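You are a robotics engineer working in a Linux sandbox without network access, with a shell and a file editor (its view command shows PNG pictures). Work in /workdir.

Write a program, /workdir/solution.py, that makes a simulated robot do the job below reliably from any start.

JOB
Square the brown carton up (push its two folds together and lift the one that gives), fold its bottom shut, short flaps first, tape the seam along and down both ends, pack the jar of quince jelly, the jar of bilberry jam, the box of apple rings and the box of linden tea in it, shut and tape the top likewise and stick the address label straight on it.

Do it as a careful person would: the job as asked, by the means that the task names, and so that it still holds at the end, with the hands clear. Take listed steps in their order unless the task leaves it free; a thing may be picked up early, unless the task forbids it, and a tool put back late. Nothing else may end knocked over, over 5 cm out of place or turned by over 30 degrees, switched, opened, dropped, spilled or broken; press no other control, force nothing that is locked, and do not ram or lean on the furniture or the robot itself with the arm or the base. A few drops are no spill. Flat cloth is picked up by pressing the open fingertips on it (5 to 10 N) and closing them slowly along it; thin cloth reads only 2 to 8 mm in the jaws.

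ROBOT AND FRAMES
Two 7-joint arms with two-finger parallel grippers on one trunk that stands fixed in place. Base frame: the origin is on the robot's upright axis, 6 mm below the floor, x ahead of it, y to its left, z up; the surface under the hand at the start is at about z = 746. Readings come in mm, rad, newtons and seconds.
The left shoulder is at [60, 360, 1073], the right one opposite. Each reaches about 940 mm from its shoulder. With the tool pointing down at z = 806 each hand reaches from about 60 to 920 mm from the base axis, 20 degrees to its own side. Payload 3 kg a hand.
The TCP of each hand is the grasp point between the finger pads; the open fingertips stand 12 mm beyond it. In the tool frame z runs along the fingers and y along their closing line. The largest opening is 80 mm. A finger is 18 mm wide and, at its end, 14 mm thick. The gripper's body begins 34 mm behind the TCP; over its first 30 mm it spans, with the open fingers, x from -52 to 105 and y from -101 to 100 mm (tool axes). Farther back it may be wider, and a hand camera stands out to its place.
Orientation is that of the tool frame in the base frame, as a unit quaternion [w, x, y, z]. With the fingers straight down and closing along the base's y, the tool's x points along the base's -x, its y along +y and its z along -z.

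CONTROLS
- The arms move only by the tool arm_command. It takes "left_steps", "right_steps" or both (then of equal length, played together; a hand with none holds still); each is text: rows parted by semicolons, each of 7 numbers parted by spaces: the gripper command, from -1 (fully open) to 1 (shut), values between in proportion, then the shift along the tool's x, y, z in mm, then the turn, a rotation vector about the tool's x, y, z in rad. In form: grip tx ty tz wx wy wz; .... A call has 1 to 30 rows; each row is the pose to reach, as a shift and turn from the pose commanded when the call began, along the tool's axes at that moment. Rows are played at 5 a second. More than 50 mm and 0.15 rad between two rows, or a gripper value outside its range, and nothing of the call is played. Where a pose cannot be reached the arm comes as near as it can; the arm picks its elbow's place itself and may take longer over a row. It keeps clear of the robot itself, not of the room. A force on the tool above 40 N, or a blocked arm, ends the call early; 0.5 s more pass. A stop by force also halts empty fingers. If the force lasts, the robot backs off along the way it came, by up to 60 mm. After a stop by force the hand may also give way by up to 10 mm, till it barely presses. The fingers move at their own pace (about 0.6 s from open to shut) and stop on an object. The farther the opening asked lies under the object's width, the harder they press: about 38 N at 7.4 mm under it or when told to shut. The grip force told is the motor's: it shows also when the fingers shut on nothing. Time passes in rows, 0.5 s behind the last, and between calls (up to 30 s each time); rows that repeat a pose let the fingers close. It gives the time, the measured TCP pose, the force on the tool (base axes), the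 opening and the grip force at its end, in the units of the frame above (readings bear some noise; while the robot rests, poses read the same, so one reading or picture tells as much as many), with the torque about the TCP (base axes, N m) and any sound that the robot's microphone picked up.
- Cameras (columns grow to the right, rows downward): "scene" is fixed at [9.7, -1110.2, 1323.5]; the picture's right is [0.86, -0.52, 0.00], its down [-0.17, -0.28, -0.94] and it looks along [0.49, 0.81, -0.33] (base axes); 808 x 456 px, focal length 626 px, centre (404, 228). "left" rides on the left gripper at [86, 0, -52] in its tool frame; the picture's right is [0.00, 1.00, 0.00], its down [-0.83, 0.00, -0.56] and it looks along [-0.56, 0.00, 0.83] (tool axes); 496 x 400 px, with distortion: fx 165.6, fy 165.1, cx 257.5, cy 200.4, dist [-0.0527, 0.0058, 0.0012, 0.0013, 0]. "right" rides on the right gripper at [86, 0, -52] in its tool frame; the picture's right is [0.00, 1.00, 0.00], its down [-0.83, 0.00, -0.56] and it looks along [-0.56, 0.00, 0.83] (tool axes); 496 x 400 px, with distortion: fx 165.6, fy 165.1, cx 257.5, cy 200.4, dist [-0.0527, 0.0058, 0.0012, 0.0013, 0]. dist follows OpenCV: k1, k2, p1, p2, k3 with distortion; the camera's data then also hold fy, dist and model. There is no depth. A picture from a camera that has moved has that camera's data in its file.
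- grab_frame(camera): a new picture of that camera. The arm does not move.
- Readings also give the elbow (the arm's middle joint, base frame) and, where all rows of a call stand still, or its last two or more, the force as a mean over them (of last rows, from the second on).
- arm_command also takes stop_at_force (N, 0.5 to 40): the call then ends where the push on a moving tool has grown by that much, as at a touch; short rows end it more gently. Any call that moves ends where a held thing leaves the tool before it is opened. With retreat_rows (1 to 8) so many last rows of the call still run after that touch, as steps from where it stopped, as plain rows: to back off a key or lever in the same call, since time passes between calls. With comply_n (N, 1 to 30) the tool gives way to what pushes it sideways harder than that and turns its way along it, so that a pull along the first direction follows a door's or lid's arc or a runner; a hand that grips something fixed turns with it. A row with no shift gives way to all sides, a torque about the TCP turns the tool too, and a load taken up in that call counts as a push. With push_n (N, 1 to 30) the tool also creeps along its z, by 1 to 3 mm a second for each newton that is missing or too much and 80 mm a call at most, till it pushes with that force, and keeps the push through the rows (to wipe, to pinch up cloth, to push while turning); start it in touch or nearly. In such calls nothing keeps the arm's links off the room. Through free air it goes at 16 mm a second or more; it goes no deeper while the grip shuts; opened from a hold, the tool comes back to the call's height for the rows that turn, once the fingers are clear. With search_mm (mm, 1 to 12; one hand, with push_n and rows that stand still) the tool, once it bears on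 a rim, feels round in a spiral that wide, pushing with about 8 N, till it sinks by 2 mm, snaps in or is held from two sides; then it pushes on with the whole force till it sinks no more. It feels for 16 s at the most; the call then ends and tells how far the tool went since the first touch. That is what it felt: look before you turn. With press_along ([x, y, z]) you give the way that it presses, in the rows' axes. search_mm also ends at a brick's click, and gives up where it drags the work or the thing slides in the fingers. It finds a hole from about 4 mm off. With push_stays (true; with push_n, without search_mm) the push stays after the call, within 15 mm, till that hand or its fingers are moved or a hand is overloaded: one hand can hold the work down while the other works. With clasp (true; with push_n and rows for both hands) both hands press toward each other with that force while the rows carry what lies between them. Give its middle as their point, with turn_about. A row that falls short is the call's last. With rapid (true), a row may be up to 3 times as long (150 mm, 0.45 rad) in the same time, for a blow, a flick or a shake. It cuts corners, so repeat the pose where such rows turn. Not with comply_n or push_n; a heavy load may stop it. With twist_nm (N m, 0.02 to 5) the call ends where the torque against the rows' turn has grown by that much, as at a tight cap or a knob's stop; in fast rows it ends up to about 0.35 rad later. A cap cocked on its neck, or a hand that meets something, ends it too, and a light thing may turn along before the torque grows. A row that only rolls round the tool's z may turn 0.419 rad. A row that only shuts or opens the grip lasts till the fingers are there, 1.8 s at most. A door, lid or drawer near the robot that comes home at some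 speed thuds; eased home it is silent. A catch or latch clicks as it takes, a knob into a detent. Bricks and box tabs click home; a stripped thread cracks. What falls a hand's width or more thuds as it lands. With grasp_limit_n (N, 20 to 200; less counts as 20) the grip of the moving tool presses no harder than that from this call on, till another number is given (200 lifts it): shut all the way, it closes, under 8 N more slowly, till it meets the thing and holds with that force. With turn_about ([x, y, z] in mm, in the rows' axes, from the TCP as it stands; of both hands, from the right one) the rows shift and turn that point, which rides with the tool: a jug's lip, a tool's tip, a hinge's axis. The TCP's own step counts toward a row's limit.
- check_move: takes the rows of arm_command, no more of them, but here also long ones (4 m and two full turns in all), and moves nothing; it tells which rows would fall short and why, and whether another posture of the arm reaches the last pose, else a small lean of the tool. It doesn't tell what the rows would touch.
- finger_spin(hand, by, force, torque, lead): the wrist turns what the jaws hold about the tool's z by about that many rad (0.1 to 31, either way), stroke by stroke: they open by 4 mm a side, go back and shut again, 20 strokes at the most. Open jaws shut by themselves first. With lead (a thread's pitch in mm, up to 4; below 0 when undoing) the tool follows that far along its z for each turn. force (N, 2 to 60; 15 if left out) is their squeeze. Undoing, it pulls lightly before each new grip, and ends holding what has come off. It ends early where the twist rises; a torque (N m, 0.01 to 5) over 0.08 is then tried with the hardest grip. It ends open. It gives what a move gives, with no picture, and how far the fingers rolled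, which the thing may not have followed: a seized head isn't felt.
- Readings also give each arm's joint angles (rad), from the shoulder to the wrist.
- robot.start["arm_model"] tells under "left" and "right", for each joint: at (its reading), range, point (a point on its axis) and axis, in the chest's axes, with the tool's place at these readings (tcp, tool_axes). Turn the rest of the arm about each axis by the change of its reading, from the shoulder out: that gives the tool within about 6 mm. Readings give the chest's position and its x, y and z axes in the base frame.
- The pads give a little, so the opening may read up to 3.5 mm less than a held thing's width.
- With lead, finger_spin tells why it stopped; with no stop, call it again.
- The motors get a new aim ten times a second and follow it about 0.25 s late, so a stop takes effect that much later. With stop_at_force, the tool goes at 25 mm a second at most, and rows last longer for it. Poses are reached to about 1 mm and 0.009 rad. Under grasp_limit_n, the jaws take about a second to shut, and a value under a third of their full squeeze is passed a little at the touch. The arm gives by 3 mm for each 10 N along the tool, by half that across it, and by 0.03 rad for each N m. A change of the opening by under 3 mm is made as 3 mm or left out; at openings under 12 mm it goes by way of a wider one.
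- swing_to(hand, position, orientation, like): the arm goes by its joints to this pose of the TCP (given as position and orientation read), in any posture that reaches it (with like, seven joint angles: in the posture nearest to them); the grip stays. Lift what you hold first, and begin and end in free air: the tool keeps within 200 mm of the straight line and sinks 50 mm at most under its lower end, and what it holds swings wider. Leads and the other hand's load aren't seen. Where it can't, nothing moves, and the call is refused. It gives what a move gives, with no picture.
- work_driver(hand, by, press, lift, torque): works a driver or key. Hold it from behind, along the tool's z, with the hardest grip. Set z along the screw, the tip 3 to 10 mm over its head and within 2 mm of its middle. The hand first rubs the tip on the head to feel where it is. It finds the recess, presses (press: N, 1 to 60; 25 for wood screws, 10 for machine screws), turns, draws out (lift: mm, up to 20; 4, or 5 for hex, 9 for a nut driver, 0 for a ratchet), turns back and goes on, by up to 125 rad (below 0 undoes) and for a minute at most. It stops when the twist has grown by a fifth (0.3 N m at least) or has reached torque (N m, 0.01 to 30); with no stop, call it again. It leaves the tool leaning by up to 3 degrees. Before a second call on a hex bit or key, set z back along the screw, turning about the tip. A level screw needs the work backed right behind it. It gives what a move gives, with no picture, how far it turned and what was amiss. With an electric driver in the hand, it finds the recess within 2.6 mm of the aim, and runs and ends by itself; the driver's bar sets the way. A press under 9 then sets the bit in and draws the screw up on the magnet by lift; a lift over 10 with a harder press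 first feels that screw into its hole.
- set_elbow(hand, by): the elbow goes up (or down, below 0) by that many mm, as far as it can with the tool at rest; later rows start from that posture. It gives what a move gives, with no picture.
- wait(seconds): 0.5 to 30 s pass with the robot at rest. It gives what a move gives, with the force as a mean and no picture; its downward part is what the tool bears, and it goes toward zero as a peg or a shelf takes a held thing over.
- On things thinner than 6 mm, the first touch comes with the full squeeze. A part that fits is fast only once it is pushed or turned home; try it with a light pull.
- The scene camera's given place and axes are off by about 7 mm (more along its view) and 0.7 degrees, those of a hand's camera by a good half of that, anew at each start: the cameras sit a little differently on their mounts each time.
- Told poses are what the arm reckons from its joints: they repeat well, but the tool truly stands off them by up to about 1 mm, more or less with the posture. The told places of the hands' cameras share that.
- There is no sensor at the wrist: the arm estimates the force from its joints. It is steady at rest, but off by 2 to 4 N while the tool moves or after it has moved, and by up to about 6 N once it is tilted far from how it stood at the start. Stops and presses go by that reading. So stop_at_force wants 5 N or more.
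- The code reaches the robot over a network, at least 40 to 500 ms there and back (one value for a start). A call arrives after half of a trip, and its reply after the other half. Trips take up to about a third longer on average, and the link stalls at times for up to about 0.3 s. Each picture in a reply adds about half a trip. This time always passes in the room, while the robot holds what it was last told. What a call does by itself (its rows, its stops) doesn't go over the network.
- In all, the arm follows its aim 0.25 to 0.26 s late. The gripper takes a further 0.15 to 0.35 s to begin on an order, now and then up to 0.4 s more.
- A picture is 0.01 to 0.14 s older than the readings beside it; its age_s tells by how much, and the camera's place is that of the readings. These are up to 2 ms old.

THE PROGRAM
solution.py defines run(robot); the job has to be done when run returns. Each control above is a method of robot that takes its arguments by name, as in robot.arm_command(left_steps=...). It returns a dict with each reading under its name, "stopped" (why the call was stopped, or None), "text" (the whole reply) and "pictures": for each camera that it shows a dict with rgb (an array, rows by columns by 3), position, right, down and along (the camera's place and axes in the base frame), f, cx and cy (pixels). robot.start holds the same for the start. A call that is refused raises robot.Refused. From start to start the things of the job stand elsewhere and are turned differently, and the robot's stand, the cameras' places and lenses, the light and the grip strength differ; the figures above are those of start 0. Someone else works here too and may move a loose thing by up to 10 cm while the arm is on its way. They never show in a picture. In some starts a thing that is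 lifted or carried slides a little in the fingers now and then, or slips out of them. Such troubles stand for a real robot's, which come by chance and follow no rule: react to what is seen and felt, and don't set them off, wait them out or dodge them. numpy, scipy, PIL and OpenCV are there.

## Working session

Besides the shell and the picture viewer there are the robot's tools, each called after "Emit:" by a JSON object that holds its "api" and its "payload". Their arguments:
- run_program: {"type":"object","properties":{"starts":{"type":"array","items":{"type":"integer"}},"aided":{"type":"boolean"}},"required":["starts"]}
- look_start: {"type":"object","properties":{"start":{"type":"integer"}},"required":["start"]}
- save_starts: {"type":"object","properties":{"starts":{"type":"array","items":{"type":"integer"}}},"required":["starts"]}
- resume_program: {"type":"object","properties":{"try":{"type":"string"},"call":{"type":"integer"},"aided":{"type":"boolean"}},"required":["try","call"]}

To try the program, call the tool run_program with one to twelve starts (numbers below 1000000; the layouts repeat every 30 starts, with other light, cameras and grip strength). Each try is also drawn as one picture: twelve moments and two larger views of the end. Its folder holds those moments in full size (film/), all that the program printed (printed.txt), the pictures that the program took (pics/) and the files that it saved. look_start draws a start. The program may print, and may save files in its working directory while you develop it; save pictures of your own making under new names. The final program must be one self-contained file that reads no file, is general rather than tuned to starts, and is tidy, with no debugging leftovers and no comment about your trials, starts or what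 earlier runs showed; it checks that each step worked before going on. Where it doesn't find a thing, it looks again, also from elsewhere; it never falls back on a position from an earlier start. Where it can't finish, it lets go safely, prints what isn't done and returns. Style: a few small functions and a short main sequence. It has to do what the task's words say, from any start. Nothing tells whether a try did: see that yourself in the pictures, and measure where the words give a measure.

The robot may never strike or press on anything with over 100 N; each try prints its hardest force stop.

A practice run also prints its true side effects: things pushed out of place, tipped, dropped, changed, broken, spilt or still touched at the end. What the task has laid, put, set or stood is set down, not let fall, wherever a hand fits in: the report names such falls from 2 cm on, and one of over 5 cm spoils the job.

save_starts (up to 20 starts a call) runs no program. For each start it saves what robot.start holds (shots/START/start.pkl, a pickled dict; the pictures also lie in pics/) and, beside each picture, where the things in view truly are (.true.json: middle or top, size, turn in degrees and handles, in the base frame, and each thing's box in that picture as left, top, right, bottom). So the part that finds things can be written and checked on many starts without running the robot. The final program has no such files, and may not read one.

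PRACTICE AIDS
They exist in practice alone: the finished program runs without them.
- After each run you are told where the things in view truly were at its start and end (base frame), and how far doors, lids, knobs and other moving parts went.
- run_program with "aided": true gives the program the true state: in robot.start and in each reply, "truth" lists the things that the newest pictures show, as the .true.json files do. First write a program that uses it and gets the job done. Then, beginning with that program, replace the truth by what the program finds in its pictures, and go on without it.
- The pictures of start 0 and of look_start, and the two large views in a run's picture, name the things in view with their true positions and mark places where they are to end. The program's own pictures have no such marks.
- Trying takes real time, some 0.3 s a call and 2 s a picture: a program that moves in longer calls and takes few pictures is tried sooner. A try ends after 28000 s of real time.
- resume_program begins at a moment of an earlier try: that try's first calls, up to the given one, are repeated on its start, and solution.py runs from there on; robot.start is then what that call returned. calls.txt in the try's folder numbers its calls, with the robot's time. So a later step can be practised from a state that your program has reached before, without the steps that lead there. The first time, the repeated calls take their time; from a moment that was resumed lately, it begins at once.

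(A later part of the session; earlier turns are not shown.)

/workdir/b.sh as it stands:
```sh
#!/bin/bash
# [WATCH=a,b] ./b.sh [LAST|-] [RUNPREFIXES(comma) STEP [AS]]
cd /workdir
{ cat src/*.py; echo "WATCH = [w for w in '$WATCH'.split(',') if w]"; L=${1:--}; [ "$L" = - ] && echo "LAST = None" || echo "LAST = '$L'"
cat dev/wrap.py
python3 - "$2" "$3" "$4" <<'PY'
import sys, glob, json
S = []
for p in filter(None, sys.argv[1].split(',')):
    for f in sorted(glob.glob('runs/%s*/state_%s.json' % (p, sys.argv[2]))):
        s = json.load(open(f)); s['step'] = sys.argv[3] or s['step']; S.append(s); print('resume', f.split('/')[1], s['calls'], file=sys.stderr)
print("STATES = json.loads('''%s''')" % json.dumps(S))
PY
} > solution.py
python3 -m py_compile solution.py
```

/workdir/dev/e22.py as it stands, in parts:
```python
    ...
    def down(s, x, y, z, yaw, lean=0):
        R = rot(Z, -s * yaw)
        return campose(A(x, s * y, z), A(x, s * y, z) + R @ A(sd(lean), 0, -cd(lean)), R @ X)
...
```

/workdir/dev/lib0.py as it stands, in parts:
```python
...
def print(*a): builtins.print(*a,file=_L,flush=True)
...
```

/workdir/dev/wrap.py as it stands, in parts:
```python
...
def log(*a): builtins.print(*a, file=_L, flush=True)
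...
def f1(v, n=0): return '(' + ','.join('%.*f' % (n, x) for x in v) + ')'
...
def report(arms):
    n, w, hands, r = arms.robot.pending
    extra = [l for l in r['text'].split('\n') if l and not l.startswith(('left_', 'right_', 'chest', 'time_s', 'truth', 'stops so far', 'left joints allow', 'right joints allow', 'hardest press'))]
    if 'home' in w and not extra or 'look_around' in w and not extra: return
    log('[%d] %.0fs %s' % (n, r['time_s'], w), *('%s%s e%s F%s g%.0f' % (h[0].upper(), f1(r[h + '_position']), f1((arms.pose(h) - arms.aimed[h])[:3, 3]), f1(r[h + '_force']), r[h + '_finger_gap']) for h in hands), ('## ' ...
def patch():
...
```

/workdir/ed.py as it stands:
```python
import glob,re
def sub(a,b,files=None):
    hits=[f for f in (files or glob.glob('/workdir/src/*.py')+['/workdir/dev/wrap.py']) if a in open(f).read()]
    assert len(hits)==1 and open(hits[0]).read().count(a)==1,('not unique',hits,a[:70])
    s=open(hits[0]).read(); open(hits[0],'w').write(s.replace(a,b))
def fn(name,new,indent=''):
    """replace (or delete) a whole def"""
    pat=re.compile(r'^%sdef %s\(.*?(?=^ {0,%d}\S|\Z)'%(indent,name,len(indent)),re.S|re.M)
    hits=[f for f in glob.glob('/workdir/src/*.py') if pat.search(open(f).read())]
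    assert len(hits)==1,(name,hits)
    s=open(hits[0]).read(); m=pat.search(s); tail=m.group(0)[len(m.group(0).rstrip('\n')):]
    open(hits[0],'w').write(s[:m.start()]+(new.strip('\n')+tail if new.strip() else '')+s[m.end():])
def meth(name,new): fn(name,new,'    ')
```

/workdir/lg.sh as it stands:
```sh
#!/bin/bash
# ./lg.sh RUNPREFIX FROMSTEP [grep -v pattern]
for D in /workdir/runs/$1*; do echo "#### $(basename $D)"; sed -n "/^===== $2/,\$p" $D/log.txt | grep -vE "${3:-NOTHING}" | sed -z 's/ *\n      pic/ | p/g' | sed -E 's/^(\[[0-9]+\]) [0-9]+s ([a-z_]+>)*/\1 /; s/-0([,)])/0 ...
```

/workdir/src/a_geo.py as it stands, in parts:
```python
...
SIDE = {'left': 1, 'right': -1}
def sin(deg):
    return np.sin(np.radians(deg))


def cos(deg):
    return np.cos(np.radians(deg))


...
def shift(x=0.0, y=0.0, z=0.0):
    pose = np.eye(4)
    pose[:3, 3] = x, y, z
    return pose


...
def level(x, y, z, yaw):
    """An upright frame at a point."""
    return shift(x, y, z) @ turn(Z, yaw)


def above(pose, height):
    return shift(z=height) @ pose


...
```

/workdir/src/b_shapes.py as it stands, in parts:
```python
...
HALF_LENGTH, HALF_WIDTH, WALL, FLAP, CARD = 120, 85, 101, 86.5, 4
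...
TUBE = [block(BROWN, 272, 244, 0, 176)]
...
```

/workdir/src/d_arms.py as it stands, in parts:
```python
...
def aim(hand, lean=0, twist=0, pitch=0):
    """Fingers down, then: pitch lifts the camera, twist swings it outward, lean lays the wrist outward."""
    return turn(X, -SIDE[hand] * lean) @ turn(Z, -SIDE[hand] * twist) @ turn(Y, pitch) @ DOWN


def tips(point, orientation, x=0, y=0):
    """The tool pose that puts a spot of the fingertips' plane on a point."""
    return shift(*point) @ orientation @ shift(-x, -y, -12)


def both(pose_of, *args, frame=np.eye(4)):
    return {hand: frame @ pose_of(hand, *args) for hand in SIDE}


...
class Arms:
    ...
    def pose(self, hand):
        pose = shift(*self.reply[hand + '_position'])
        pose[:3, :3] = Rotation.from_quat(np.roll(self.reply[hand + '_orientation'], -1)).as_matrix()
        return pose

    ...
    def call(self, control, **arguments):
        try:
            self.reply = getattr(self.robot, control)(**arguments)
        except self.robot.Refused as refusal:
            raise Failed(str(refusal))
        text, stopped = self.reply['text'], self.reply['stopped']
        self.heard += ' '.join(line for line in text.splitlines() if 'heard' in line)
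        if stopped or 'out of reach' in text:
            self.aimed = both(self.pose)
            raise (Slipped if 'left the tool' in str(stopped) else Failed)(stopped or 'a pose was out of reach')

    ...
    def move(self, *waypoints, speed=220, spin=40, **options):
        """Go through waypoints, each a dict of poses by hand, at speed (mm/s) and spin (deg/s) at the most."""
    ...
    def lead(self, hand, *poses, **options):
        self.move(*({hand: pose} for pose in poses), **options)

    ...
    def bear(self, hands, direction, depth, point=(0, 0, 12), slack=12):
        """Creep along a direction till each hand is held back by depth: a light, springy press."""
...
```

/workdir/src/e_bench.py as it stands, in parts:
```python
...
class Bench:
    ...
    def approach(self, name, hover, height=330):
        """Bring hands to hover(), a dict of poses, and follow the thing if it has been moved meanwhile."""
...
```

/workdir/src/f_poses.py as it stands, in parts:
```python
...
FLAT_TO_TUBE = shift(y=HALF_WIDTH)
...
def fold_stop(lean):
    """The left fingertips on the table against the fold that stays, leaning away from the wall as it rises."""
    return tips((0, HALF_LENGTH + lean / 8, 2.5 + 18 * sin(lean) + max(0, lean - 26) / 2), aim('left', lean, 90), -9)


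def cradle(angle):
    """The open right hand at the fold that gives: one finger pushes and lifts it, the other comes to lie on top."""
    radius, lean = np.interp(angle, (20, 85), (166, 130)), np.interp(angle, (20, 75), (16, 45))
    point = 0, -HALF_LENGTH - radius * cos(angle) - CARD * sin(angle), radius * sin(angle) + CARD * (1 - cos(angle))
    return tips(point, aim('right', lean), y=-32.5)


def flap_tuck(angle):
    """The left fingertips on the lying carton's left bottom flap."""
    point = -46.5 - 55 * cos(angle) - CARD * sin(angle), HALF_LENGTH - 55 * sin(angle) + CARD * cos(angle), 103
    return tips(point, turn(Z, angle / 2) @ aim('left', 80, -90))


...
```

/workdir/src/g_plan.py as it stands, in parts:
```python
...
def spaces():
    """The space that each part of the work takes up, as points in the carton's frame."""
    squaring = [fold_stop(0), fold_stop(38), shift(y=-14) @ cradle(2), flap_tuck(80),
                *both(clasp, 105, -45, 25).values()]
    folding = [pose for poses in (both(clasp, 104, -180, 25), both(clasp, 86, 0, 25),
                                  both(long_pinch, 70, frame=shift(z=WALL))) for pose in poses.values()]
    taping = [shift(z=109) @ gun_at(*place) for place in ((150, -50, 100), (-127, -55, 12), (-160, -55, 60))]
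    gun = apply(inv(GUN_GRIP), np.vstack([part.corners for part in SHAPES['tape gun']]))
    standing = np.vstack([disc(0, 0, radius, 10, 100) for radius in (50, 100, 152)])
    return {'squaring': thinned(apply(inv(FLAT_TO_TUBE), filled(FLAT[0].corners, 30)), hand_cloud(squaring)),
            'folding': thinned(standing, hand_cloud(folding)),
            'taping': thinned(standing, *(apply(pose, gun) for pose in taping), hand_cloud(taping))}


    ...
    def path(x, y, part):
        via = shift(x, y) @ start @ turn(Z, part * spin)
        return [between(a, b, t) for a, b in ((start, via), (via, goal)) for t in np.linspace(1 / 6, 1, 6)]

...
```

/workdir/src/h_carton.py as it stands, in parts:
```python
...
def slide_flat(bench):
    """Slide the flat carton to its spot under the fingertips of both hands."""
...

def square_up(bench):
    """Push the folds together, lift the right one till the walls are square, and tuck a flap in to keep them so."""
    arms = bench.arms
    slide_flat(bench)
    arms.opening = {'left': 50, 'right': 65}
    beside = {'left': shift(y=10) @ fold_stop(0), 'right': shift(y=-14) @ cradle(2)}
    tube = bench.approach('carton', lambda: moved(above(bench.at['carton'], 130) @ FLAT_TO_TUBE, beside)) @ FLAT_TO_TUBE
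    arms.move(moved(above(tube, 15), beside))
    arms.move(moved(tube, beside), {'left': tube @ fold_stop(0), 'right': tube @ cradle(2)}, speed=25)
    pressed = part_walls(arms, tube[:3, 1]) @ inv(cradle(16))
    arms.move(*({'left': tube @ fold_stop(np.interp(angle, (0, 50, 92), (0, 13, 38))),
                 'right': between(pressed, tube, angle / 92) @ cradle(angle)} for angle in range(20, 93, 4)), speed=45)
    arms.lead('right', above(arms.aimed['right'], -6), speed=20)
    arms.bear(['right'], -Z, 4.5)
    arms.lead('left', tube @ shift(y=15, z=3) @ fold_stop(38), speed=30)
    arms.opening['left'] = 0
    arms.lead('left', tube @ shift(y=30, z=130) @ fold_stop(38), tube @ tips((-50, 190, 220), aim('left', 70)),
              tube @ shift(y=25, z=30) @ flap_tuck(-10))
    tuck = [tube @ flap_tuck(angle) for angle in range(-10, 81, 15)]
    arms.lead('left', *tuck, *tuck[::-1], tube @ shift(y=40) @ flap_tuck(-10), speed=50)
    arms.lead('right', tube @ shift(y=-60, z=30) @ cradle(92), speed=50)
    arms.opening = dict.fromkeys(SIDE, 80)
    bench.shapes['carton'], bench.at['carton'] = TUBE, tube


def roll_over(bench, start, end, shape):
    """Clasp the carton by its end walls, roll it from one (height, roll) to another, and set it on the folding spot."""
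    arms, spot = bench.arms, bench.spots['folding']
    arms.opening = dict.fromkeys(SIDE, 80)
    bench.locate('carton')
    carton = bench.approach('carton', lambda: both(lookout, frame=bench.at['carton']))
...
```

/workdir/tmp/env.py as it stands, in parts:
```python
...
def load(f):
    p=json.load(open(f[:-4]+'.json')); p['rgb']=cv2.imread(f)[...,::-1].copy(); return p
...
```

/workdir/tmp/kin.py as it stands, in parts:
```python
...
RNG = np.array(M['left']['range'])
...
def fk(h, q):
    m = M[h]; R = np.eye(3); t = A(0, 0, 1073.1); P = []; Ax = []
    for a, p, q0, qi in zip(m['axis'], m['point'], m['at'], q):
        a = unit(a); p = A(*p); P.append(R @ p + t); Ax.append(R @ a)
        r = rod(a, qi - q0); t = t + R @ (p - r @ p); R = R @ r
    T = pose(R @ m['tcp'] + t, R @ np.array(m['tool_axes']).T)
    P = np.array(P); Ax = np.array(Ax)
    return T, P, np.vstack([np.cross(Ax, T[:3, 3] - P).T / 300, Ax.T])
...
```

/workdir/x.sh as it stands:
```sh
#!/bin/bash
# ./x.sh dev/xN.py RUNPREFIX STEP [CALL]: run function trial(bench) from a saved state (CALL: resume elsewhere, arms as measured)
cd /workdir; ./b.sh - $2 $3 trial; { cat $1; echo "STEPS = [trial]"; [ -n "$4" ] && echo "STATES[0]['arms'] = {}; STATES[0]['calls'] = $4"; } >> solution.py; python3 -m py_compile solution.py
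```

```bash
cd /workdir && ./lg.sh 041 square_up | sed -n '/^\[103/,$p'
```

```text
[103] bear:861 R(475,-279,766) e(0,-2,-1) F(0,-4,1) g66 | p 104 w=2 flat(475.5,-103.0,0.0)
[105] part_walls:864 R(475,-276,807) e(1,-2,0) F(0,-3,-1) g66 | p 106 w=2 flat(475.5,-93.0,0.0)
span 3 2.352380450277508
[107] part_walls:864 R(475,-275,807) e(1,-4,0) F(1,-7,-1) g66 | p 108 w=2 flat(475.5,-92.0,0.0)
span 6 2.502252722520552
[109] part_walls:864 R(475,-273,808) e(1,-5,1) F(1,-11,0) g66 | p 110 w=2 flat(475.5,-91.0,0.0)
span 9 2.794559645155516
[111] part_walls:864 R(475,-271,808) e(0,-6,1) F(1,-15,0) g67 | p 112 w=2 flat(475.5,-89.0,0.0)
span 12 2.960599868365648
[113] part_walls:864 R(475,-270,808) e(1,-8,1) F(1,-19,0) g67 | p 114 w=2 flat(475.5,-88.0,0.0)
span 15 2.7886700804761517
[115] part_walls:864 R(475,-268,808) e(1,-9,1) F(2,-22,1) g68 | p 116 w=2 flat(475.5,-87.0,0.0)
span 18 2.8330122897694423
[117] part_walls:864 R(476,-266,808) e(1,-10,2) F(1,-26,1) g68 | p 118 w=2 flat(475.5,-85.0,0.0)
span 21 3.229041400622293
[119] part_walls:864 R(476,-265,808) e(2,-12,2) F(1,-29,1) g68 | p 120 w=2 flat(475.5,-84.0,0.0)
span 24 2.888782680466363
[121] part_walls:864 R(476,-263,809) e(1,-13,2) F(1,-34,2) g69 | p 122 w=2 flat(475.5,-83.0,0.0)
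span 27 3.3315456405566124
[123] part_walls:864 R(476,-258,810) e(1,-11,3) F(0,-27,6) g68 | p 124 w=20 flat(475.5,-95.0,0.0)
span 30 11.75647947543149
[125] bear:867 R(476,-261,809) e(1,-5,2) F(0,-15,3) g67 | p 126 w=20 flat(475.5,-98.0,0.0)
[127] bear:867 R(475,-263,808) e(1,-4,1) F(2,-13,2) g67 | p 128 w=20 flat(475.5,-99.0,0.0)
[129] bear:867 R(475,-264,808) e(0,-4,1) F(1,-10,1) g66 | p 130 w=20 flat(475.5,-100.0,0.0)
[131] bear:867 R(475,-265,808) e(1,-3,1) F(2,-9,1) g66 | p 132 w=20 flat(475.5,-101.0,0.0)
[134] square_up:881 L(475,120,764) g50 R(474,-125,906) g66 | p 135 w=91 c(474.5,-16.5,886.7) yaw-0.0 up90
[136] square_up:883 R(475,-126,903) e(0,-1,3) F(1,-2,7) g65 | p 137 w=91 c(475.0,-16.5,886.3) yaw-0.0 up90
[138] bear:884 R(475,-126,902) e(0,-1,4) F(2,-1,11) g66 | p 139 w=91 c(475.0,-16.5,886.3) yaw-0.0 up90
[140] square_up:885 L(475,134,768) g50 | p 141 w=91 c(475.0,-16.5,886.3) yaw-0.0 up90
[142] square_up:887 L(376,150,876) g0 | p 143 w=91 c(475.0,-16.5,886.3) yaw-0.0 up90
[144] square_up:890 L(375,92,846) g0 ## the left forearm leant on something, up to 15 N | stopped in row 26 (left hand): the arm was blocked (forearm on something outside); the commanded pose is now the measured one
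 q [[-1.119, 1.14, 1.178, 2.672, 1.812, 0.412, -0.328], [0.298, 0.089, 0.056, 2.517, 1.363, 0.745, -0.801]]
FAILED square_up stopped in row 26 (left hand): the arm was blocked (forearm on something outside); the commanded pose is now the measured one
END lb=40 w=86 c(477.1,-13.0,829.1) yaw-0.2 up91
```

```bash
cd /workdir && cat > dev/x1.py <<'EOF'
def trial(bench):
    arms = bench.arms; arms.opening = {'left': 50, 'right': 65}
    global report
    report = lambda a: None
    def w():
        arms.robot.grab_frame(camera='right'); t = arms.robot.fresh
        return [t[n]['now'] if 'back' not in n else round(180 - t[n]['now'], 1) for n in t if n.endswith(' wall') and 'now' in t[n]][:1]
    tube = level(474.5, -104, 740, 0) @ FLAT_TO_TUBE
    for zl, zr in ((3.3, 9), (3.3, 9), (3.3, 6), (1, 6), (6, 6), (3.3, 4), (3.3, 11), (3.3, 9)):
        L = lambda d: tube @ tips((0, 120 - d, zl), aim('left', 12, 90), -9)
        R = lambda d, z: tube @ tips((0, -290 + d, zr + z), aim('right', 18), y=-32.5)
        arms.move({'left': L(-8), 'right': R(-8, 0)}, {'left': L(3), 'right': R(3, 0)}, speed=25)
        out = []
        for d in np.arange(3, 17, 1.):
            arms.move({'left': L(d), 'right': R(d, 7)}, speed=15); a = w()
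            out.append('%s@%.0f' % (a[0], (arms.reply['left_force'][1] - arms.reply['right_force'][1]) / 2))
            if a and a[0] > 3.5: break
        log(zl, zr, *out[:1], *out[-3:], 'Fz', arms.reply['left_force'][2])
        arms.move({'left': L(3), 'right': R(3, 0)}, {'left': L(-8), 'right': R(-8, 0)}, speed=25); log(w())
EOF
./x.sh dev/x1.py 038_start1 square_up 102
```

```text
resume 038_start1 72
```

Emit:
{"api": "resume_program", "payload": {"try": "038_start1", "call": 102, "aided": true}}

```text
start 1: the program ran to its end; ended at 253 s after 53 calls; force stops 1, the hardest at 40 N; side effects: none; picture: runs/042_start1/film.png
truly, at the start (base frame, mm): jar of quince jelly middle [420.0, 257.0, 771.0], turned 8.0 degrees; brown carton inside top [475.0, -2.0, 829.0], turned -94.0 degrees; jar of bilberry jam middle [479.0, -364.0, 771.0], turned -35.0 degrees; box of apple rings middle [337.0, -310.0, 760.0], turned -105.0 degrees; box of linden tea middle [548.0, 176.0, 758.0], turned -24.0 degrees; address label middle [606.0, 296.0, 816.0], turned -85.0 degrees; brown carton right wall middle [504.0, -210.0, 745.0], turned to 2.0 degrees (shut 90.0, open 0.0); brown carton back wall middle [507.0, -175.0, 752.0], turned to 178.0 degrees (shut 90.0, open 0.0); brown carton right bottom flap middle [414.0, -204.0, 745.0], turned to -0.0 degrees (shut 90.0, open 0.0); brown carton back bottom flap middle [413.0, -168.0, 752.0], turned to 0.0 degrees (shut 90.0, open 0.0); brown carton right top flap middle [594.0, -217.0, 745.0], turned to -0.0 degrees (shut 90.0, open 0.0); brown carton back top flap middle [600.0, -182.0, 752.0], turned to 0.0 degrees (shut 90.0, open 0.0); label feeder middle [632.0, 298.0, 778.0],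 turned -85.0 degrees; brown carton front bottom flap middle [426.0, 1.0, 742.0], turned to 0.0 degrees (shut 90.0, open 0.0); leaflet middle [794.0, -281.0, 873.0], turned -99.0 degrees; brown carton left bottom flap middle [432.0, 36.0, 749.0], turned to 0.0 degrees (shut 90.0, open 0.0)
truly, at the end (base frame, mm): brown carton middle [475.0, -17.0, 742.0], turned -90.0 degrees; jar of quince jelly middle [498.0, 460.0, 772.0], turned 8.0 degrees; brown carton inside top [431.0, -17.0, 829.0], turned -90.0 degrees; jar of bilberry jam middle [720.0, -621.0, 772.0], turned -35.0 degrees; box of apple rings middle [343.0, -641.0, 760.0], turned -105.0 degrees; box of linden tea middle [758.0, 160.0, 758.0], turned -83.0 degrees; brown carton right wall middle [475.0, -222.0, 745.0], turned to 2.0 degrees (shut 90.0, open 0.0); brown carton back wall middle [475.0, -187.0, 752.0], turned to 178.0 degrees (shut 90.0, open 0.0); brown carton left wall middle [475.0, 18.0, 749.0], turned to 2.0 degrees (shut 90.0, open 0.0); brown carton right bottom flap middle [385.0, -222.0, 745.0], turned to -0.0 degrees (shut 90.0, open 0.0); brown carton right top flap middle [565.0, -222.0, 745.0], turned to -0.0 degrees (shut 90.0, open 0.0); brown carton left top flap middle [565.0, 18.0, 749.0], turned to 0.0 degrees (shut 90.0, open 0.0); brown carton left bottom flap middle [385.0, 18.0, 749.0], turned to 0.0 degrees (shut 90.0, open 0.0); brown carton back bottom flap middle [381.0, -187.0, 752.0], turned to 0.0 degrees (shut 90.0, open 0.0); brown carton back top flap middle [569.0, -187.0, 752.0], turned to 0.0 degrees (shut 90.0, open 0.0); brown carton front top flap middle [569.0, -17.0, 742.0], turned to 0.0 degrees (shut 90.0, open 0.0)
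truly, parts that move: brown carton right wall turns from 90 (shut) to 0 (open) degrees: 2 at the start, 2 to 5.1 on the way, 2 at the end; brown carton back wall turns from 90 (shut) to 0 (open) degrees: 178 at the start, 174.9 to 178 on the way, 178 at the end; brown carton right bottom flap turns from 90 (shut) to 0 (open) degrees: -0 at the start, -0 to -0 on the way, -0 at the end; brown carton back bottom flap turns from 90 (shut) to 0 (open) degrees: 0 at the start, 0 to 0 on the way, 0 at the end; brown carton right top flap turns from 90 (shut) to 0 (open) degrees: -0 at the start, -0 to -0 on the way, -0 at the end; brown carton back top flap turns from 90 (shut) to 0 (open) degrees: 0 at the start, 0 to 0 on the way, 0 at the end; brown carton front bottom flap turns from 90 (shut) to 0 (open) degrees: 0 at the start, 0 to 0.1 on the way, 0.1 at the end; brown carton left bottom flap turns from 90 (shut) to 0 (open) degrees: 0 at the start, 0 to 0 on the way, 0 at the end
FAILED trial
```

```bash
cd /workdir && ./lg.sh 042 trial
```

```text
#### 042_start1
===== trial call 102 t 197.3
3.3 9 2.0@4 2.0@6 2.2@9 4.2@11 Fz 4.2
[2.0]
3.3 9 2.0@5 2.0@5 2.0@8 4.1@11 Fz 5.0
[2.0]
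3.3 6 2.0@6 2.1@27 2.1@30 5.1@32 Fz 6.4
[2.0]
 q [[0.14, 0.517, 0.34, 2.461, 0.15, 0.105, -1.278], [0.187, 0.367, 0.019, 2.534, 1.052, 0.346, -0.808]]
FAILED trial stopped in row 5 (left hand): the force on the tool passed its limit at 40 N (the readings are from after the stop); the commanded pose is now the measured one
END w=2 flat(475.5,-102.0,0.0)
```

```bash
cd /workdir && cat tmp/kin.py | head -70; rm -f tmp/m.png; ./show.py 41 2 400 scene:-2,-1
```

```text
import numpy as np, pickle
from scipy.spatial.transform import Rotation as Rot
from scipy.optimize import minimize
np.set_printoptions(precision=2, suppress=True, linewidth=200)
A = lambda *v: np.array(v, float)
X, Y, Z = np.eye(3)
def unit(v): v = np.asarray(v, float); return v / np.linalg.norm(v)
def rot(axis, deg): return Rot.from_rotvec(unit(axis) * np.radians(deg)).as_matrix()
def tool(z, x):
    z = unit(z); x = unit(np.asarray(x, float) - z * (z @ np.asarray(x, float)))
    return np.column_stack([x, np.cross(z, x), z])
DOWN = tool(-Z, -X)
def pose(p, R):
    T = np.eye(4); T[:3, :3] = R; T[:3, 3] = p; return T
def at(R, p, tip=A(0, 0, 12)): return pose(p - R @ tip, R)
M = pickle.load(open('/workdir/shots/5/start.pkl', 'rb'))['arm_model']
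RNG = np.array(M['left']['range'])
def rod(a, t):
    K = np.array([[0, -a[2], a[1]], [a[2], 0, -a[0]], [-a[1], a[0], 0]]); return np.eye(3) + np.sin(t) * K + (1 - np.cos(t)) * K @ K
def fk(h, q):
    m = M[h]; R = np.eye(3); t = A(0, 0, 1073.1); P = []; Ax = []
    for a, p, q0, qi in zip(m['axis'], m['point'], m['at'], q):
        a = unit(a); p = A(*p); P.append(R @ p + t); Ax.append(R @ a)
        r = rod(a, qi - q0); t = t + R @ (p - r @ p); R = R @ r
    T = pose(R @ m['tcp'] + t, R @ np.array(m['tool_axes']).T)
    P = np.array(P); Ax = np.array(Ax)
    return T, P, np.vstack([np.cross(Ax, T[:3, 3] - P).T / 300, Ax.T])
def ik(h, T, q, n=60, centre=0.0):
    q = np.array(q, float)
    for i in range(n):
        F, P, J = fk(h, q)
        e = np.r_[(T[:3, 3] - F[:3, 3]) / 300, Rot.from_matrix(T[:3, :3] @ F[:3, :3].T).as_rotvec()]
        if np.linalg.norm(e) < 1e-4 and not centre: break
        Jp = J.T @ np.linalg.inv(J @ J.T + 1e-3 * np.eye(6))
        push = np.exp(-(q - RNG[:, 0]) / .2) - np.exp(-(RNG[:, 1] - q) / .2)
        d = Jp @ e + (np.eye(7) - np.linalg.pinv(J) @ J) @ push * (centre if i < n - 8 else 0)
        q = np.clip(q + d / max(1, np.abs(d).max() / .3), *RNG.T)
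    return q, np.linalg.norm(e)
def margin(q): return np.minimum(q - RNG[:, 0], RNG[:, 1] - q)
HOME = A(0.3, 0, 0, 2.2, 0, 0.95, 0.3)
def track(h, Ts, q=HOME, centre=0.05):
    out = []
    for T in Ts:
        F = fk(h, q)[0]; w = Rot.from_matrix(F[:3, :3].T @ T[:3, :3]).as_rotvec()
        for t in np.linspace(0, 1, 7)[1:]:
            q, e = ik(h, pose(F[:3, 3] + t * (T[:3, 3] - F[:3, 3]), F[:3, :3] @ Rot.from_rotvec(w * t).as_matrix()), q, 14, centre)
        out.append((q, e))
    return out
def show(name, h, Ts, q=HOME):
    for q, e in track(h, Ts if isinstance(Ts, list) else [Ts], q):
        P = fk(h, q)[1]
        print(name, h[0], 'e%.3f' % e, 'm%.2f@%d' % (margin(q).min(), margin(q).argmin() + 1), q, 'elb', P[3].round(), 'wr', P[5].round())
    return q
```

View /workdir/tmp/m.png

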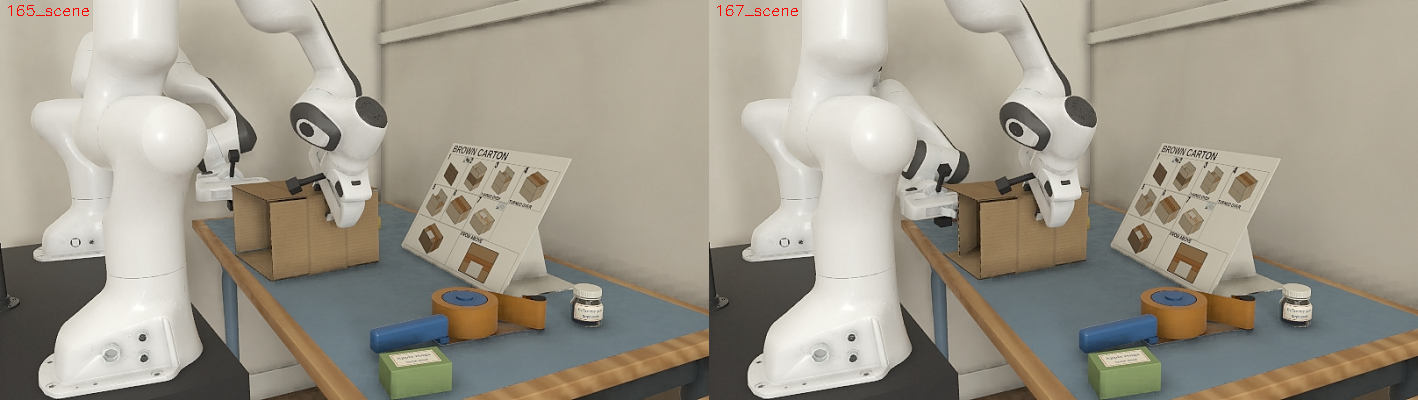

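```bash
cd /workdir && python3 - <<'EOF'
import sys; sys.path.insert(0,'tmp')
from kin import *
T,P,J=fk('left',[-1.119, 1.14, 1.178, 2.672, 1.812, 0.412, -0.328]); print(P.round()); print(RNG.T)
EOF
rm -f tmp/m.png; ./show.py 41 2 330 left:-1 right:-1; ls runs/041_start1/film | head -20
```

```text
[[  60.  360. 1073.]
 [  60.  360. 1073.]
 [ 185.  618. 1205.]
 [ 260.  597. 1176.]
 [ 362.  283.  963.]
 [ 362.  283.  963.]
 [ 353.  188.  863.]]
[[-2.86 -1.73 -2.86  0.1  -2.86 -0.58 -3.65]
 [ 2.86  1.73  2.86  3.04  2.86  3.12  2.08]]
00_152s.png
01_171s.png
02_178s.png
03_195s.png
04_203s.png
05_208s.png
06_214s.png
07_220s.png
08_226s.png
09_236s.png
10_243s.png
11_258s.png
```

View /workdir/runs/041_start1/film.png

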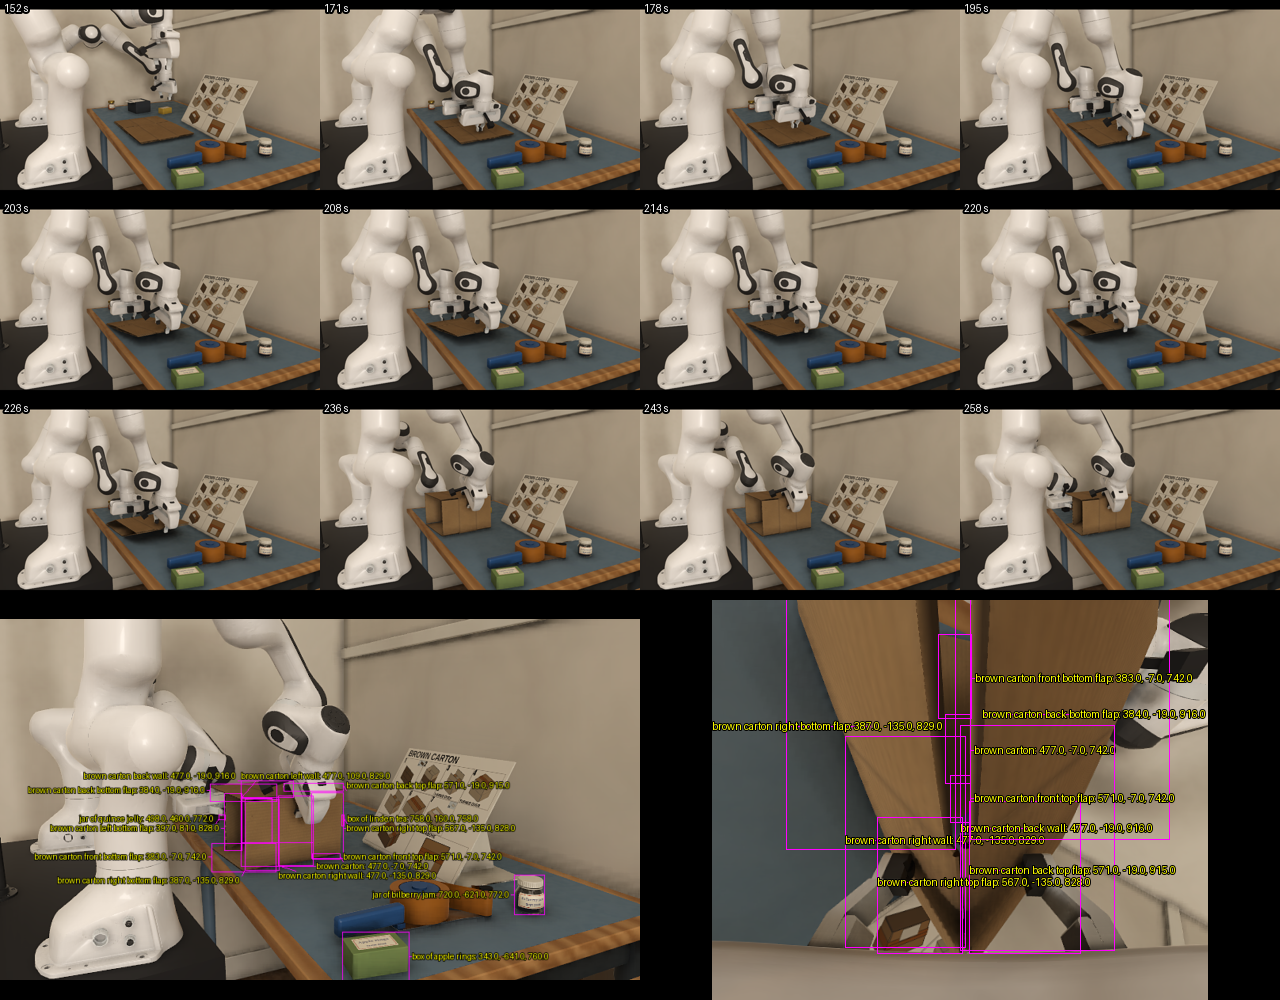

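```bash
cd /workdir && cat tmp/env.py tmp/t3.py | head -60; python3 - <<'EOF'
import json,glob
for f in sorted(glob.glob('runs/03[4-8]*/state_make_room.json')):
    s=json.load(open(f)); print(f, [[round(x) for x in c[:2]] for c in s['bench']['table'][2][::2]])
EOF
```

```text
import glob,json,time,sys
exec(''.join(open(f).read() for f in sorted(glob.glob('/workdir/src/*.py'))))
np.set_printoptions(precision=1,suppress=True,linewidth=200)
def load(f):
    p=json.load(open(f[:-4]+'.json')); p['rgb']=cv2.imread(f)[...,::-1].copy(); return p
def handpics(D): return sorted([f for f in glob.glob(D+'/pics/*.png') if 'scene' not in f],key=lambda f:int(f.split('/')[-1].split('_')[0]))
def hand_of(f): return 'left' if 'left' in f else 'right'
def true_poses(T):
    zt=min(t['foot_top_z'][0] for t in T.values() if 'foot_top_z' in t); P={}
    for n,m,dy,dx in(('apple rings','box of apple rings',90,0),('linden tea','box of linden tea',90,0),('quince jelly','jar of quince jelly',0,0),('bilberry jam','jar of bilberry jam',0,0),('feeder','address label',90,0),('tape gun','blue tape gun',0,0),('leaflet','leaflet',90,-96)):
        if m in T: P[n]=level(*T[m]['centre'][:2],zt,T[m]['yaw']+dy)@shift(dx)
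    ci=T['brown carton inside']; P['flat carton']=level(*ci['top'][:2],zt,ci['yaw']+90)@shift(44.5,-85)
    return zt,P
from env import *
class Fake:
    start={h+k:v for h in SIDE for k,v in(('_position',[0,0,0]),('_orientation',[1,0,0,0]))}
def surveyed(D):
    b=Bench(Fake()); fs=handpics(D); fs=fs[:14] if len(fs)==14 else fs[2:16]
    b.look=lambda:[]; b.look_around=lambda:[View(hand_of(f),load(f),80,np.eye(4)) for f in fs]
    survey(b); return b
if __name__=='__main__':
  for D in sys.argv[1:]:
    t0=time.time(); b=surveyed(D)
    zt,P=true_poses(json.load(open(D+'/truth.json')))
    print(D,zt,round(b.top,1),round(time.time()-t0,1),b.table.corners[::2,:2].round().tolist())
    print('   ',*[n[:5]+str(np.r_[(inv(P[n])@b.at[n.replace('flat ','')])[:2,3],0 if 'j' in n else yaw_of(inv(P[n])@b.at[n.replace('flat ','')])]) for n in P])
runs/037_start1/state_make_room.json [[272, -673], [899, -731], [1012, 475], [384, 533]]
runs/037_start2/state_make_room.json [[313, -660], [947, -688], [1002, 527], [368, 556]]
runs/038_start1/state_make_room.json [[272, -674], [899, -732], [1010, 477], [383, 534]]
runs/038_start2/state_make_room.json [[314, -660], [949, -688], [1001, 528], [367, 556]]
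```

```bash
cd /workdir && python3 - <<'EOF'
from ed import *
fn('part_walls','')
fn('fold_stop','''
def fold_push(hand, angle, depth=0):
    """The fingertips' edge in the notch of a fold, with the short walls at an angle. The left fold stays down."""
    if hand == 'left':
        lean = np.interp(angle, (20, 50, 92), (12, 15, 38))
        height = 18 * sin(lean) + np.interp(lean, (12, 26, 38), (0, 2.5, 8.5))
        return tips((0, HALF_LENGTH + CARD * sin(angle) - depth * cos(angle), height), aim(hand, lean, 90), -9)
    radius = 2 * HALF_WIDTH - depth
    return tips((0, -HALF_LENGTH - radius * cos(angle), CARD + radius * sin(angle)), aim(hand, 6, 90), -9)
''')
fn('cradle','''
def fold_side(hand):
    """The same fingertips on the table, just outside the flat carton's fold."""
    return shift(0, SIDE[hand] * 12, -8 * (hand == 'right')) @ fold_push(hand, 2)
''')
sub("""[fold_stop(0), fold_stop(38), shift(y=-14) @ cradle(2), flap_tuck(80),
                *both(clasp, 105, -45, 25).values()]""", """[*both(fold_side).values(), fold_push('left', 92), flap_tuck(80), *both(clasp, 105, -45, 25).values()]""")
fn('square_up','''
def square_up(bench):
    """Push the folds together, lift the right one till the walls are square, and tuck a flap in to keep them so."""
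    arms = bench.arms
    slide_flat(bench)
    arms.opening = dict.fromkeys(SIDE, 50)
    tube = bench.approach('carton', lambda: both(fold_side, frame=above(bench.at['carton'], 130) @ FLAT_TO_TUBE))
    tube = tube @ FLAT_TO_TUBE
    arms.move(both(fold_side, frame=above(tube, 12)))
    arms.move(both(fold_side, frame=above(tube, -2)), speed=20)
    arms.bear(SIDE, -Z, 2.5)
    felt = {hand: above(tube, (arms.pose(hand) - tube @ fold_side(hand))[2, 3]) for hand in SIDE}

    def push(angle, depth):
        return {hand: felt[hand] @ fold_push(hand, angle, depth) for hand in SIDE}
    arms.move(push(2, -10), push(2, -3), push(2, 6), push(8, 6), speed=15)
    arms.move(*(push(angle, np.interp(angle, (15, 45, 92), (6, 3, 4))) for angle in range(12, 93, 4)), speed=45)
    arms.bear(['right'], -Z, 4.5, slack=3)
    arms.lead('left', tube @ shift(y=15, z=3) @ fold_push('left', 92), speed=30)
    arms.opening['left'] = 0
    arms.lead('left', tube @ shift(y=30, z=130) @ fold_push('left', 92), tube @ tips((-50, 190, 220), aim('left', 70)),
              tube @ shift(y=25, z=30) @ flap_tuck(-10))
    arms.call('set_elbow', hand='left', by=300); report(arms); log(arms.reply['text'])
    tuck = [tube @ flap_tuck(angle) for angle in range(-10, 81, 15)]
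    arms.lead('left', *tuck, speed=50)
    arms.lead('left', *tuck[::-1], tube @ shift(y=40) @ flap_tuck(-10), speed=50)
    arms.lead('right', tube @ shift(y=-40, z=40) @ fold_push('right', 92), speed=30)
    arms.opening = dict.fromkeys(SIDE, 80)
    bench.shapes['carton'], bench.at['carton'] = TUBE, tube
''')
sub("""r[h + '_finger_gap']) for h in hands),""", """r[h + '_finger_gap']) for h in hands), *('E%s' % f1(r[h + '_elbow']) for h in ['left'] if abs(r[h + '_elbow'][1]) > 470),""")
EOF
WATCH=square_up,roll_over,crease,fold_shut ./b.sh - 038_start1 square_up
```

```text
resume 038_start1 72
```

Emit:
{"api": "resume_program", "payload": {"try": "038_start1", "call": 72, "aided": true}}

```text
start 1: the program ran to its end; ended at 228 s after 45 calls; force stops 0; side effects: parcel right is still touched; picture: runs/043_start1/film.png
truly, at the start (base frame, mm): jar of quince jelly middle [420.0, 257.0, 771.0], turned 8.0 degrees; brown carton inside top [475.0, -2.0, 829.0], turned -94.0 degrees; jar of bilberry jam middle [479.0, -364.0, 771.0], turned -35.0 degrees; box of apple rings middle [337.0, -310.0, 760.0], turned -105.0 degrees; box of linden tea middle [548.0, 176.0, 758.0], turned -24.0 degrees; address label middle [606.0, 296.0, 816.0], turned -85.0 degrees; brown carton right wall middle [504.0, -210.0, 745.0], turned to 2.0 degrees (shut 90.0, open 0.0); brown carton back wall middle [507.0, -175.0, 752.0], turned to 178.0 degrees (shut 90.0, open 0.0); brown carton right bottom flap middle [414.0, -204.0, 745.0], turned to -0.0 degrees (shut 90.0, open 0.0); brown carton back bottom flap middle [413.0, -168.0, 752.0], turned to 0.0 degrees (shut 90.0, open 0.0); brown carton right top flap middle [594.0, -217.0, 745.0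], turned to -0.0 degrees (shut 90.0, open 0.0); brown carton back top flap middle [600.0, -182.0, 752.0], turned to 0.0 degrees (shut 90.0, open 0.0); label feeder middle [632.0, 298.0, 778.0], turned -85.0 degrees; brown carton front bottom flap middle [426.0, 1.0, 742.0], turned to 0.0 degrees (shut 90.0, open 0.0); leaflet middle [794.0, -281.0, 873.0], turned -99.0 degrees; brown carton left bottom flap middle [432.0, 36.0, 749.0], turned to 0.0 degrees (shut 90.0, open 0.0)
truly, at the end (base frame, mm): brown carton middle [476.0, -17.0, 742.0], turned -90.0 degrees; brown carton inside top [431.0, -18.0, 829.0], turned -90.0 degrees; jar of bilberry jam middle [720.0, -621.0, 772.0], turned -35.0 degrees; box of apple rings middle [343.0, -641.0, 760.0], turned -105.0 degrees; box of linden tea middle [758.0, 160.0, 758.0], turned -83.0 degrees; brown carton left bottom flap middle [386.0, 106.0, 829.0], turned to 0.0 degrees (shut 90.0, open 0.0); brown carton right wall middle [476.0, -138.0, 829.0], turned to 90.9 degrees (shut 90.0, open 0.0); brown carton left wall middle [475.0, 106.0, 829.0], turned to 90.9 degrees (shut 90.0, open 0.0); brown carton back wall middle [476.0, -15.0, 916.0], turned to 89.1 degrees (shut 90.0, open 0.0); brown carton right bottom flap middle [386.0, -138.0, 829.0], turned to -0.0 degrees (shut 90.0, open 0.0); brown carton right top flap middle [566.0, -138.0, 829.0], turned to -0.0 degrees (shut 90.0, open 0.0); brown carton back bottom flap middle [382.0, -15.0, 916.0], turned to 0.1 degrees (shut 90.0, open 0.0); brown carton back top flap middle [570.0, -14.0, 916.0], turned to 0.1 degrees (shut 90.0, open 0.0); brown carton left top flap middle [565.0, 106.0, 829.0], turned to 0.0 degrees (shut 90.0, open 0.0); brown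 carton front bottom flap middle [382.0, -18.0, 742.0], turned to 0.1 degrees (shut 90.0, open 0.0); brown carton front top flap middle [570.0, -17.0, 742.0], turned to 0.0 degrees (shut 90.0, open 0.0)
truly, parts that move: brown carton right wall turns from 90 (shut) to 0 (open) degrees: 2 at the start, 2 to 95 on the way, 90.9 at the end; brown carton back wall turns from 90 (shut) to 0 (open) degrees: 178 at the start, 85 to 178 on the way, 89.1 at the end; brown carton right bottom flap turns from 90 (shut) to 0 (open) degrees: -0 at the start, -0 to -0 on the way, -0 at the end; brown carton back bottom flap turns from 90 (shut) to 0 (open) degrees: 0 at the start, 0 to 0.1 on the way, 0.1 at the end; brown carton right top flap turns from 90 (shut) to 0 (open) degrees: -0 at the start, -0 to -0 on the way, -0 at the end; brown carton back top flap turns from 90 (shut) to 0 (open) degrees: 0 at the start, 0 to 0.1 on the way, 0.1 at the end; brown carton front bottom flap turns from 90 (shut) to 0 (open) degrees: 0 at the start, 0 to 0.1 on the way, 0.1 at the end; brown carton left bottom flap turns from 90 (shut) to 0 (open) degrees: 0 at the start, 0 to 0 on the way, 0 at the end
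FAILED square_up
```

```bash
cd /workdir && ./lg.sh 043 square_up | sed -n '/^\[101/,$p'
```

```text
[101] square_up:866 L(473,123,766) g50 R(473,-333,765) g50 | p 102 w=2 flat(474.5,-104.0,0.0)
[103] square_up:867 L(474,123,755) e(1,0,2) F(-3,-2,7) g50 R(474,-332,754) e(0,0,2) F(-1,3,6) g50 | p 104 w=2 flat(474.5,-104.0,0.0)
[105] square_up:873 L(474,111,755) e(1,5,0) F(-2,12,2) g50 R(474,-318,778) e(0,-4,0) F(0,-11,0) g50 | p 106 w=8 flat(476.5,-105.0,0.0)
[108] square_up:874 L(473,119,765) g50 R(474,-145,925) e(1,0,4) F(1,-2,7) g50 | p 109 w=95 c(475.9,-18.8,894.9) yaw0.2 up90
[110] square_up:876 L(473,133,767) g50 | p 111 w=91 c(475.9,-15.6,886.3) yaw0.1 up90
[112] square_up:878 L(374,150,876) e(0,0,0) F(-3,0,5) g0 | p 113 w=91 c(475.9,-15.7,886.3) yaw0.1 up90
[114] square_up:880 ## left hand out of reach, approached as far as the arm can: row 1
 q [[-0.272, 0.269, 0.328, 2.697, 1.482, 1.323, 0.197], [0.651, -0.016, -0.187, 2.529, 0.171, 0.585, -1.251]]
FAILED square_up a pose was out of reach
END w=91 c(475.6,-16.0,829.0) yaw0.0 up90
```

```bash
cd /workdir && python3 - <<'EOF'
from ed import *
sub("""        if stopped or 'out of reach' in text:""","""        if stopped or 'out of reach' in text and control != 'set_elbow':""")
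sub("log(arms.reply['text'])", "log(arms.reply['right_force'], arms.reply['left_position'])")
EOF
WATCH=square_up,roll_over,crease,fold_shut ./b.sh - 038_start1 square_up
```

```text
resume 038_start1 72
```

Emit:
{"api": "resume_program", "payload": {"try": "038_start1", "call": 72, "aided": true}}

```text
start 1: the program ran to its end; ended at 295 s after 80 calls; force stops 1, the hardest at 53 N; side effects: none; picture: runs/044_start1/film.png
truly, at the start (base frame, mm): jar of quince jelly middle [420.0, 257.0, 771.0], turned 8.0 degrees; brown carton inside top [475.0, -2.0, 829.0], turned -94.0 degrees; jar of bilberry jam middle [479.0, -364.0, 771.0], turned -35.0 degrees; box of apple rings middle [337.0, -310.0, 760.0], turned -105.0 degrees; box of linden tea middle [548.0, 176.0, 758.0], turned -24.0 degrees; address label middle [606.0, 296.0, 816.0], turned -85.0 degrees; brown carton right wall middle [504.0, -210.0, 745.0], turned to 2.0 degrees (shut 90.0, open 0.0); brown carton back wall middle [507.0, -175.0, 752.0], turned to 178.0 degrees (shut 90.0, open 0.0); brown carton right bottom flap middle [414.0, -204.0, 745.0], turned to -0.0 degrees (shut 90.0, open 0.0); brown carton back bottom flap middle [413.0, -168.0, 752.0], turned to 0.0 degrees (shut 90.0, open 0.0); brown carton right top flap middle [594.0, -217.0, 745.0], turned to -0.0 degrees (shut 90.0, open 0.0); brown carton back top flap middle [600.0, -182.0, 752.0], turned to 0.0 degrees (shut 90.0, open 0.0); label feeder middle [632.0, 298.0, 778.0], turned -85.0 degrees; brown carton front bottom flap middle [426.0, 1.0, 742.0], turned to 0.0 degrees (shut 90.0, open 0.0); leaflet middle [794.0, -281.0, 873.0], turned -99.0 degrees; brown carton left bottom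 flap middle [432.0, 36.0, 749.0], turned to 0.0 degrees (shut 90.0, open 0.0)
truly, at the end (base frame, mm): brown carton middle [367.0, -20.0, 877.0], turned -90.0 degrees; jar of quince jelly middle [498.0, 460.0, 772.0], turned 8.0 degrees; brown carton inside top [454.0, -20.0, 922.0], turned -90.0 degrees; jar of bilberry jam middle [720.0, -621.0, 772.0], turned -35.0 degrees; box of apple rings middle [343.0, -641.0, 760.0], turned -105.0 degrees; box of linden tea middle [758.0, 160.0, 758.0], turned -83.0 degrees; address label middle [606.0, 296.0, 816.0], turned -85.0 degrees; brown carton right bottom flap middle [454.0, -150.0, 967.0], turned to -0.0 degrees (shut 90.0, open 0.0); brown carton back bottom flap middle [540.0, -36.0, 971.0], turned to 0.1 degrees (shut 90.0, open 0.0); brown carton front bottom flap middle [366.0, -20.0, 971.0], turned to -2.3 degrees (shut 90.0, open 0.0); brown carton left bottom flap middle [451.0, 65.0, 956.0], turned to 41.8 degrees (shut 90.0, open 0.0); brown carton right wall middle [454.0, -150.0, 877.0], turned to 84.2 degrees (shut 90.0, open 0.0); brown carton back wall middle [540.0, -36.0, 877.0], turned to 95.8 degrees (shut 90.0, open 0.0); brown carton left wall middle [454.0, 94.0, 877.0], turned to 84.2 degrees (shut 90.0, open 0.0); brown carton right top flap middle [454.0, -150.0, 787.0], turned to -0.0 degrees (shut 90.0, open 0.0); brown carton back top flap middle [540.0, -36.0, 783.0], turned to 0.4 degrees (shut 90.0, open 0.0)
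truly, parts that move: brown carton right wall turns from 90 (shut) to 0 (open) degrees: 2 at the start, 2 to 94.7 on the way, 84.2 at the end; brown carton back wall turns from 90 (shut) to 0 (open) degrees: 178 at the start, 85.3 to 178 on the way, 95.8 at the end; brown carton right bottom flap turns from 90 (shut) to 0 (open) degrees: -0 at the start, -0 to -0 on the way, -0 at the end; brown carton back bottom flap turns from 90 (shut) to 0 (open) degrees: 0 at the start, 0 to 0.1 on the way, 0.1 at the end; brown carton right top flap turns from 90 (shut) to 0 (open) degrees: -0 at the start, -0 to -0 on the way, -0 at the end; brown carton back top flap turns from 90 (shut) to 0 (open) degrees: 0 at the start, 0 to 0.4 on the way, 0.4 at the end; brown carton front bottom flap turns from 90 (shut) to 0 (open) degrees: 0 at the start, -2.3 to 0.1 on the way, -2.3 at the end; brown carton left bottom flap turns from 90 (shut) to 0 (open) degrees: 0 at the start, 0 to 81.6 on the way, 41.8 at the end
FAILED fold_bottom
```

```bash
cd /workdir && ./lg.sh 044 square_up | sed -n '/^\[112/,$p'
```

```text
[112] square_up:878 L(374,149,876) e(0,0,0) F(-3,0,5) g0 | p 113 w=91 c(475.0,-17.1,886.3) yaw0.0 up90
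[114] square_up:880 ## left hand out of reach, approached as far as the arm can: row 1
[1.4, 0.8, 9.8] [374.0, 148.9, 875.6]
[115] square_up:882 L(403,55,845) e(-2,1,-1) F(-8,3,1) g0 | p 116 lb=82 w=91 c(433.2,-28.9,850.0) yaw23.1 up138
[117] square_up:883 L(374,163,846) g0 | p 118 lb=42 w=91 c(477.0,-17.2,886.3) yaw-0.5 up90
[119] square_up:884 R(473,-186,965) g50 | p 120 lb=42 w=85 c(434.5,-29.2,850.9) yaw22.5 up136
===== stand_up call 120 t 239.3
 [125] locate carton (0.51,0.18) (479.0,-9.1,-0.7) true lb=42 w=85 c(478.4,-19.0,886.8) yaw-0.1 up89
[126] travel:894 L(481,191,1080) g80 R(477,-209,1081) g80 
 [128] in_place carton True (0.51) (477.5,-10.0,-0.5) true lb=42 w=85 c(478.4,-19.0,886.8) yaw-0.1 up89
[129] travel:895 L(477,148,846) g80 R(475,-168,847) g80 | p 130 lb=42 w=85 c(456.5,-17.8,843.2) yaw-1.3 up154
[131] roll_over:896 L(478,127,846) e(1,4,0) F(-5,8,2) g80 R(475,-147,847) e(0,-4,0) F(5,-8,3) g80 | p 132 lb=42 w=88 c(498.2,-9.0,842.8) yaw1.0 up28
[133] roll_over:897 L(472,107,890) e(1,4,-1) F(-5,7,3) g80 R(472,-167,890) e(1,-4,-1) F(4,-9,4) g80 | p 134 lb=42 w=89 c(511.8,-30.2,889.3) yaw0.2 up1
[135] roll_over:899 L(472,128,879) g80 R(471,-188,879) g80 | p 136 lb=42 w=84 c(511.0,-30.1,877.0) yaw1.1 up0
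[137] roll_over:900 L(471,183,1072) g80 R(472,-243,1072) e(0,0,0) F(5,0,3) g80 | p 138 lb=42 fb=-2 w=84 c(454.1,-28.0,910.8) yaw-1.1 up179
 [143] locate carton (0.58,0.07) (455.0,-31.6,0.6) true lb=42 fb=-2 w=84 c(453.0,-45.6,944.2) yaw-0.9 up151
===== fold_bottom call 143 t 281.5
[144] travel:931 L(453,168,1081) g80 R(457,-231,1080) g80 
 [146] in_place carton True (0.52) (451.0,-35.2,-0.2) true lb=42 fb=-2 w=84 c(454.1,-28.0,910.8) yaw-1.1 up179
[149] crease:919 L(452,-82,1077) g10 ## stopped in row 8 (left hand): the force on the tool passed its limit at 53 N (the readings are from after the stop) (hand on the other arm); the commanded pose is now the measured one
 q [[0.084, 0.375, 0.819, 1.663, -0.059, 1.436, 0.73], [0.124, -0.398, 0.04, 2.489, 0.023, 1.051, 0.148]]
FAILED fold_bottom stopped in row 8 (left hand): the force on the tool passed its limit at 53 N (the readings are from after the stop) (hand on the other arm); the commanded pose is now the measured one
END lb=42 fb=-2 w=84 c(474.6,-40.2,920.4) yaw-12.8 up124
```

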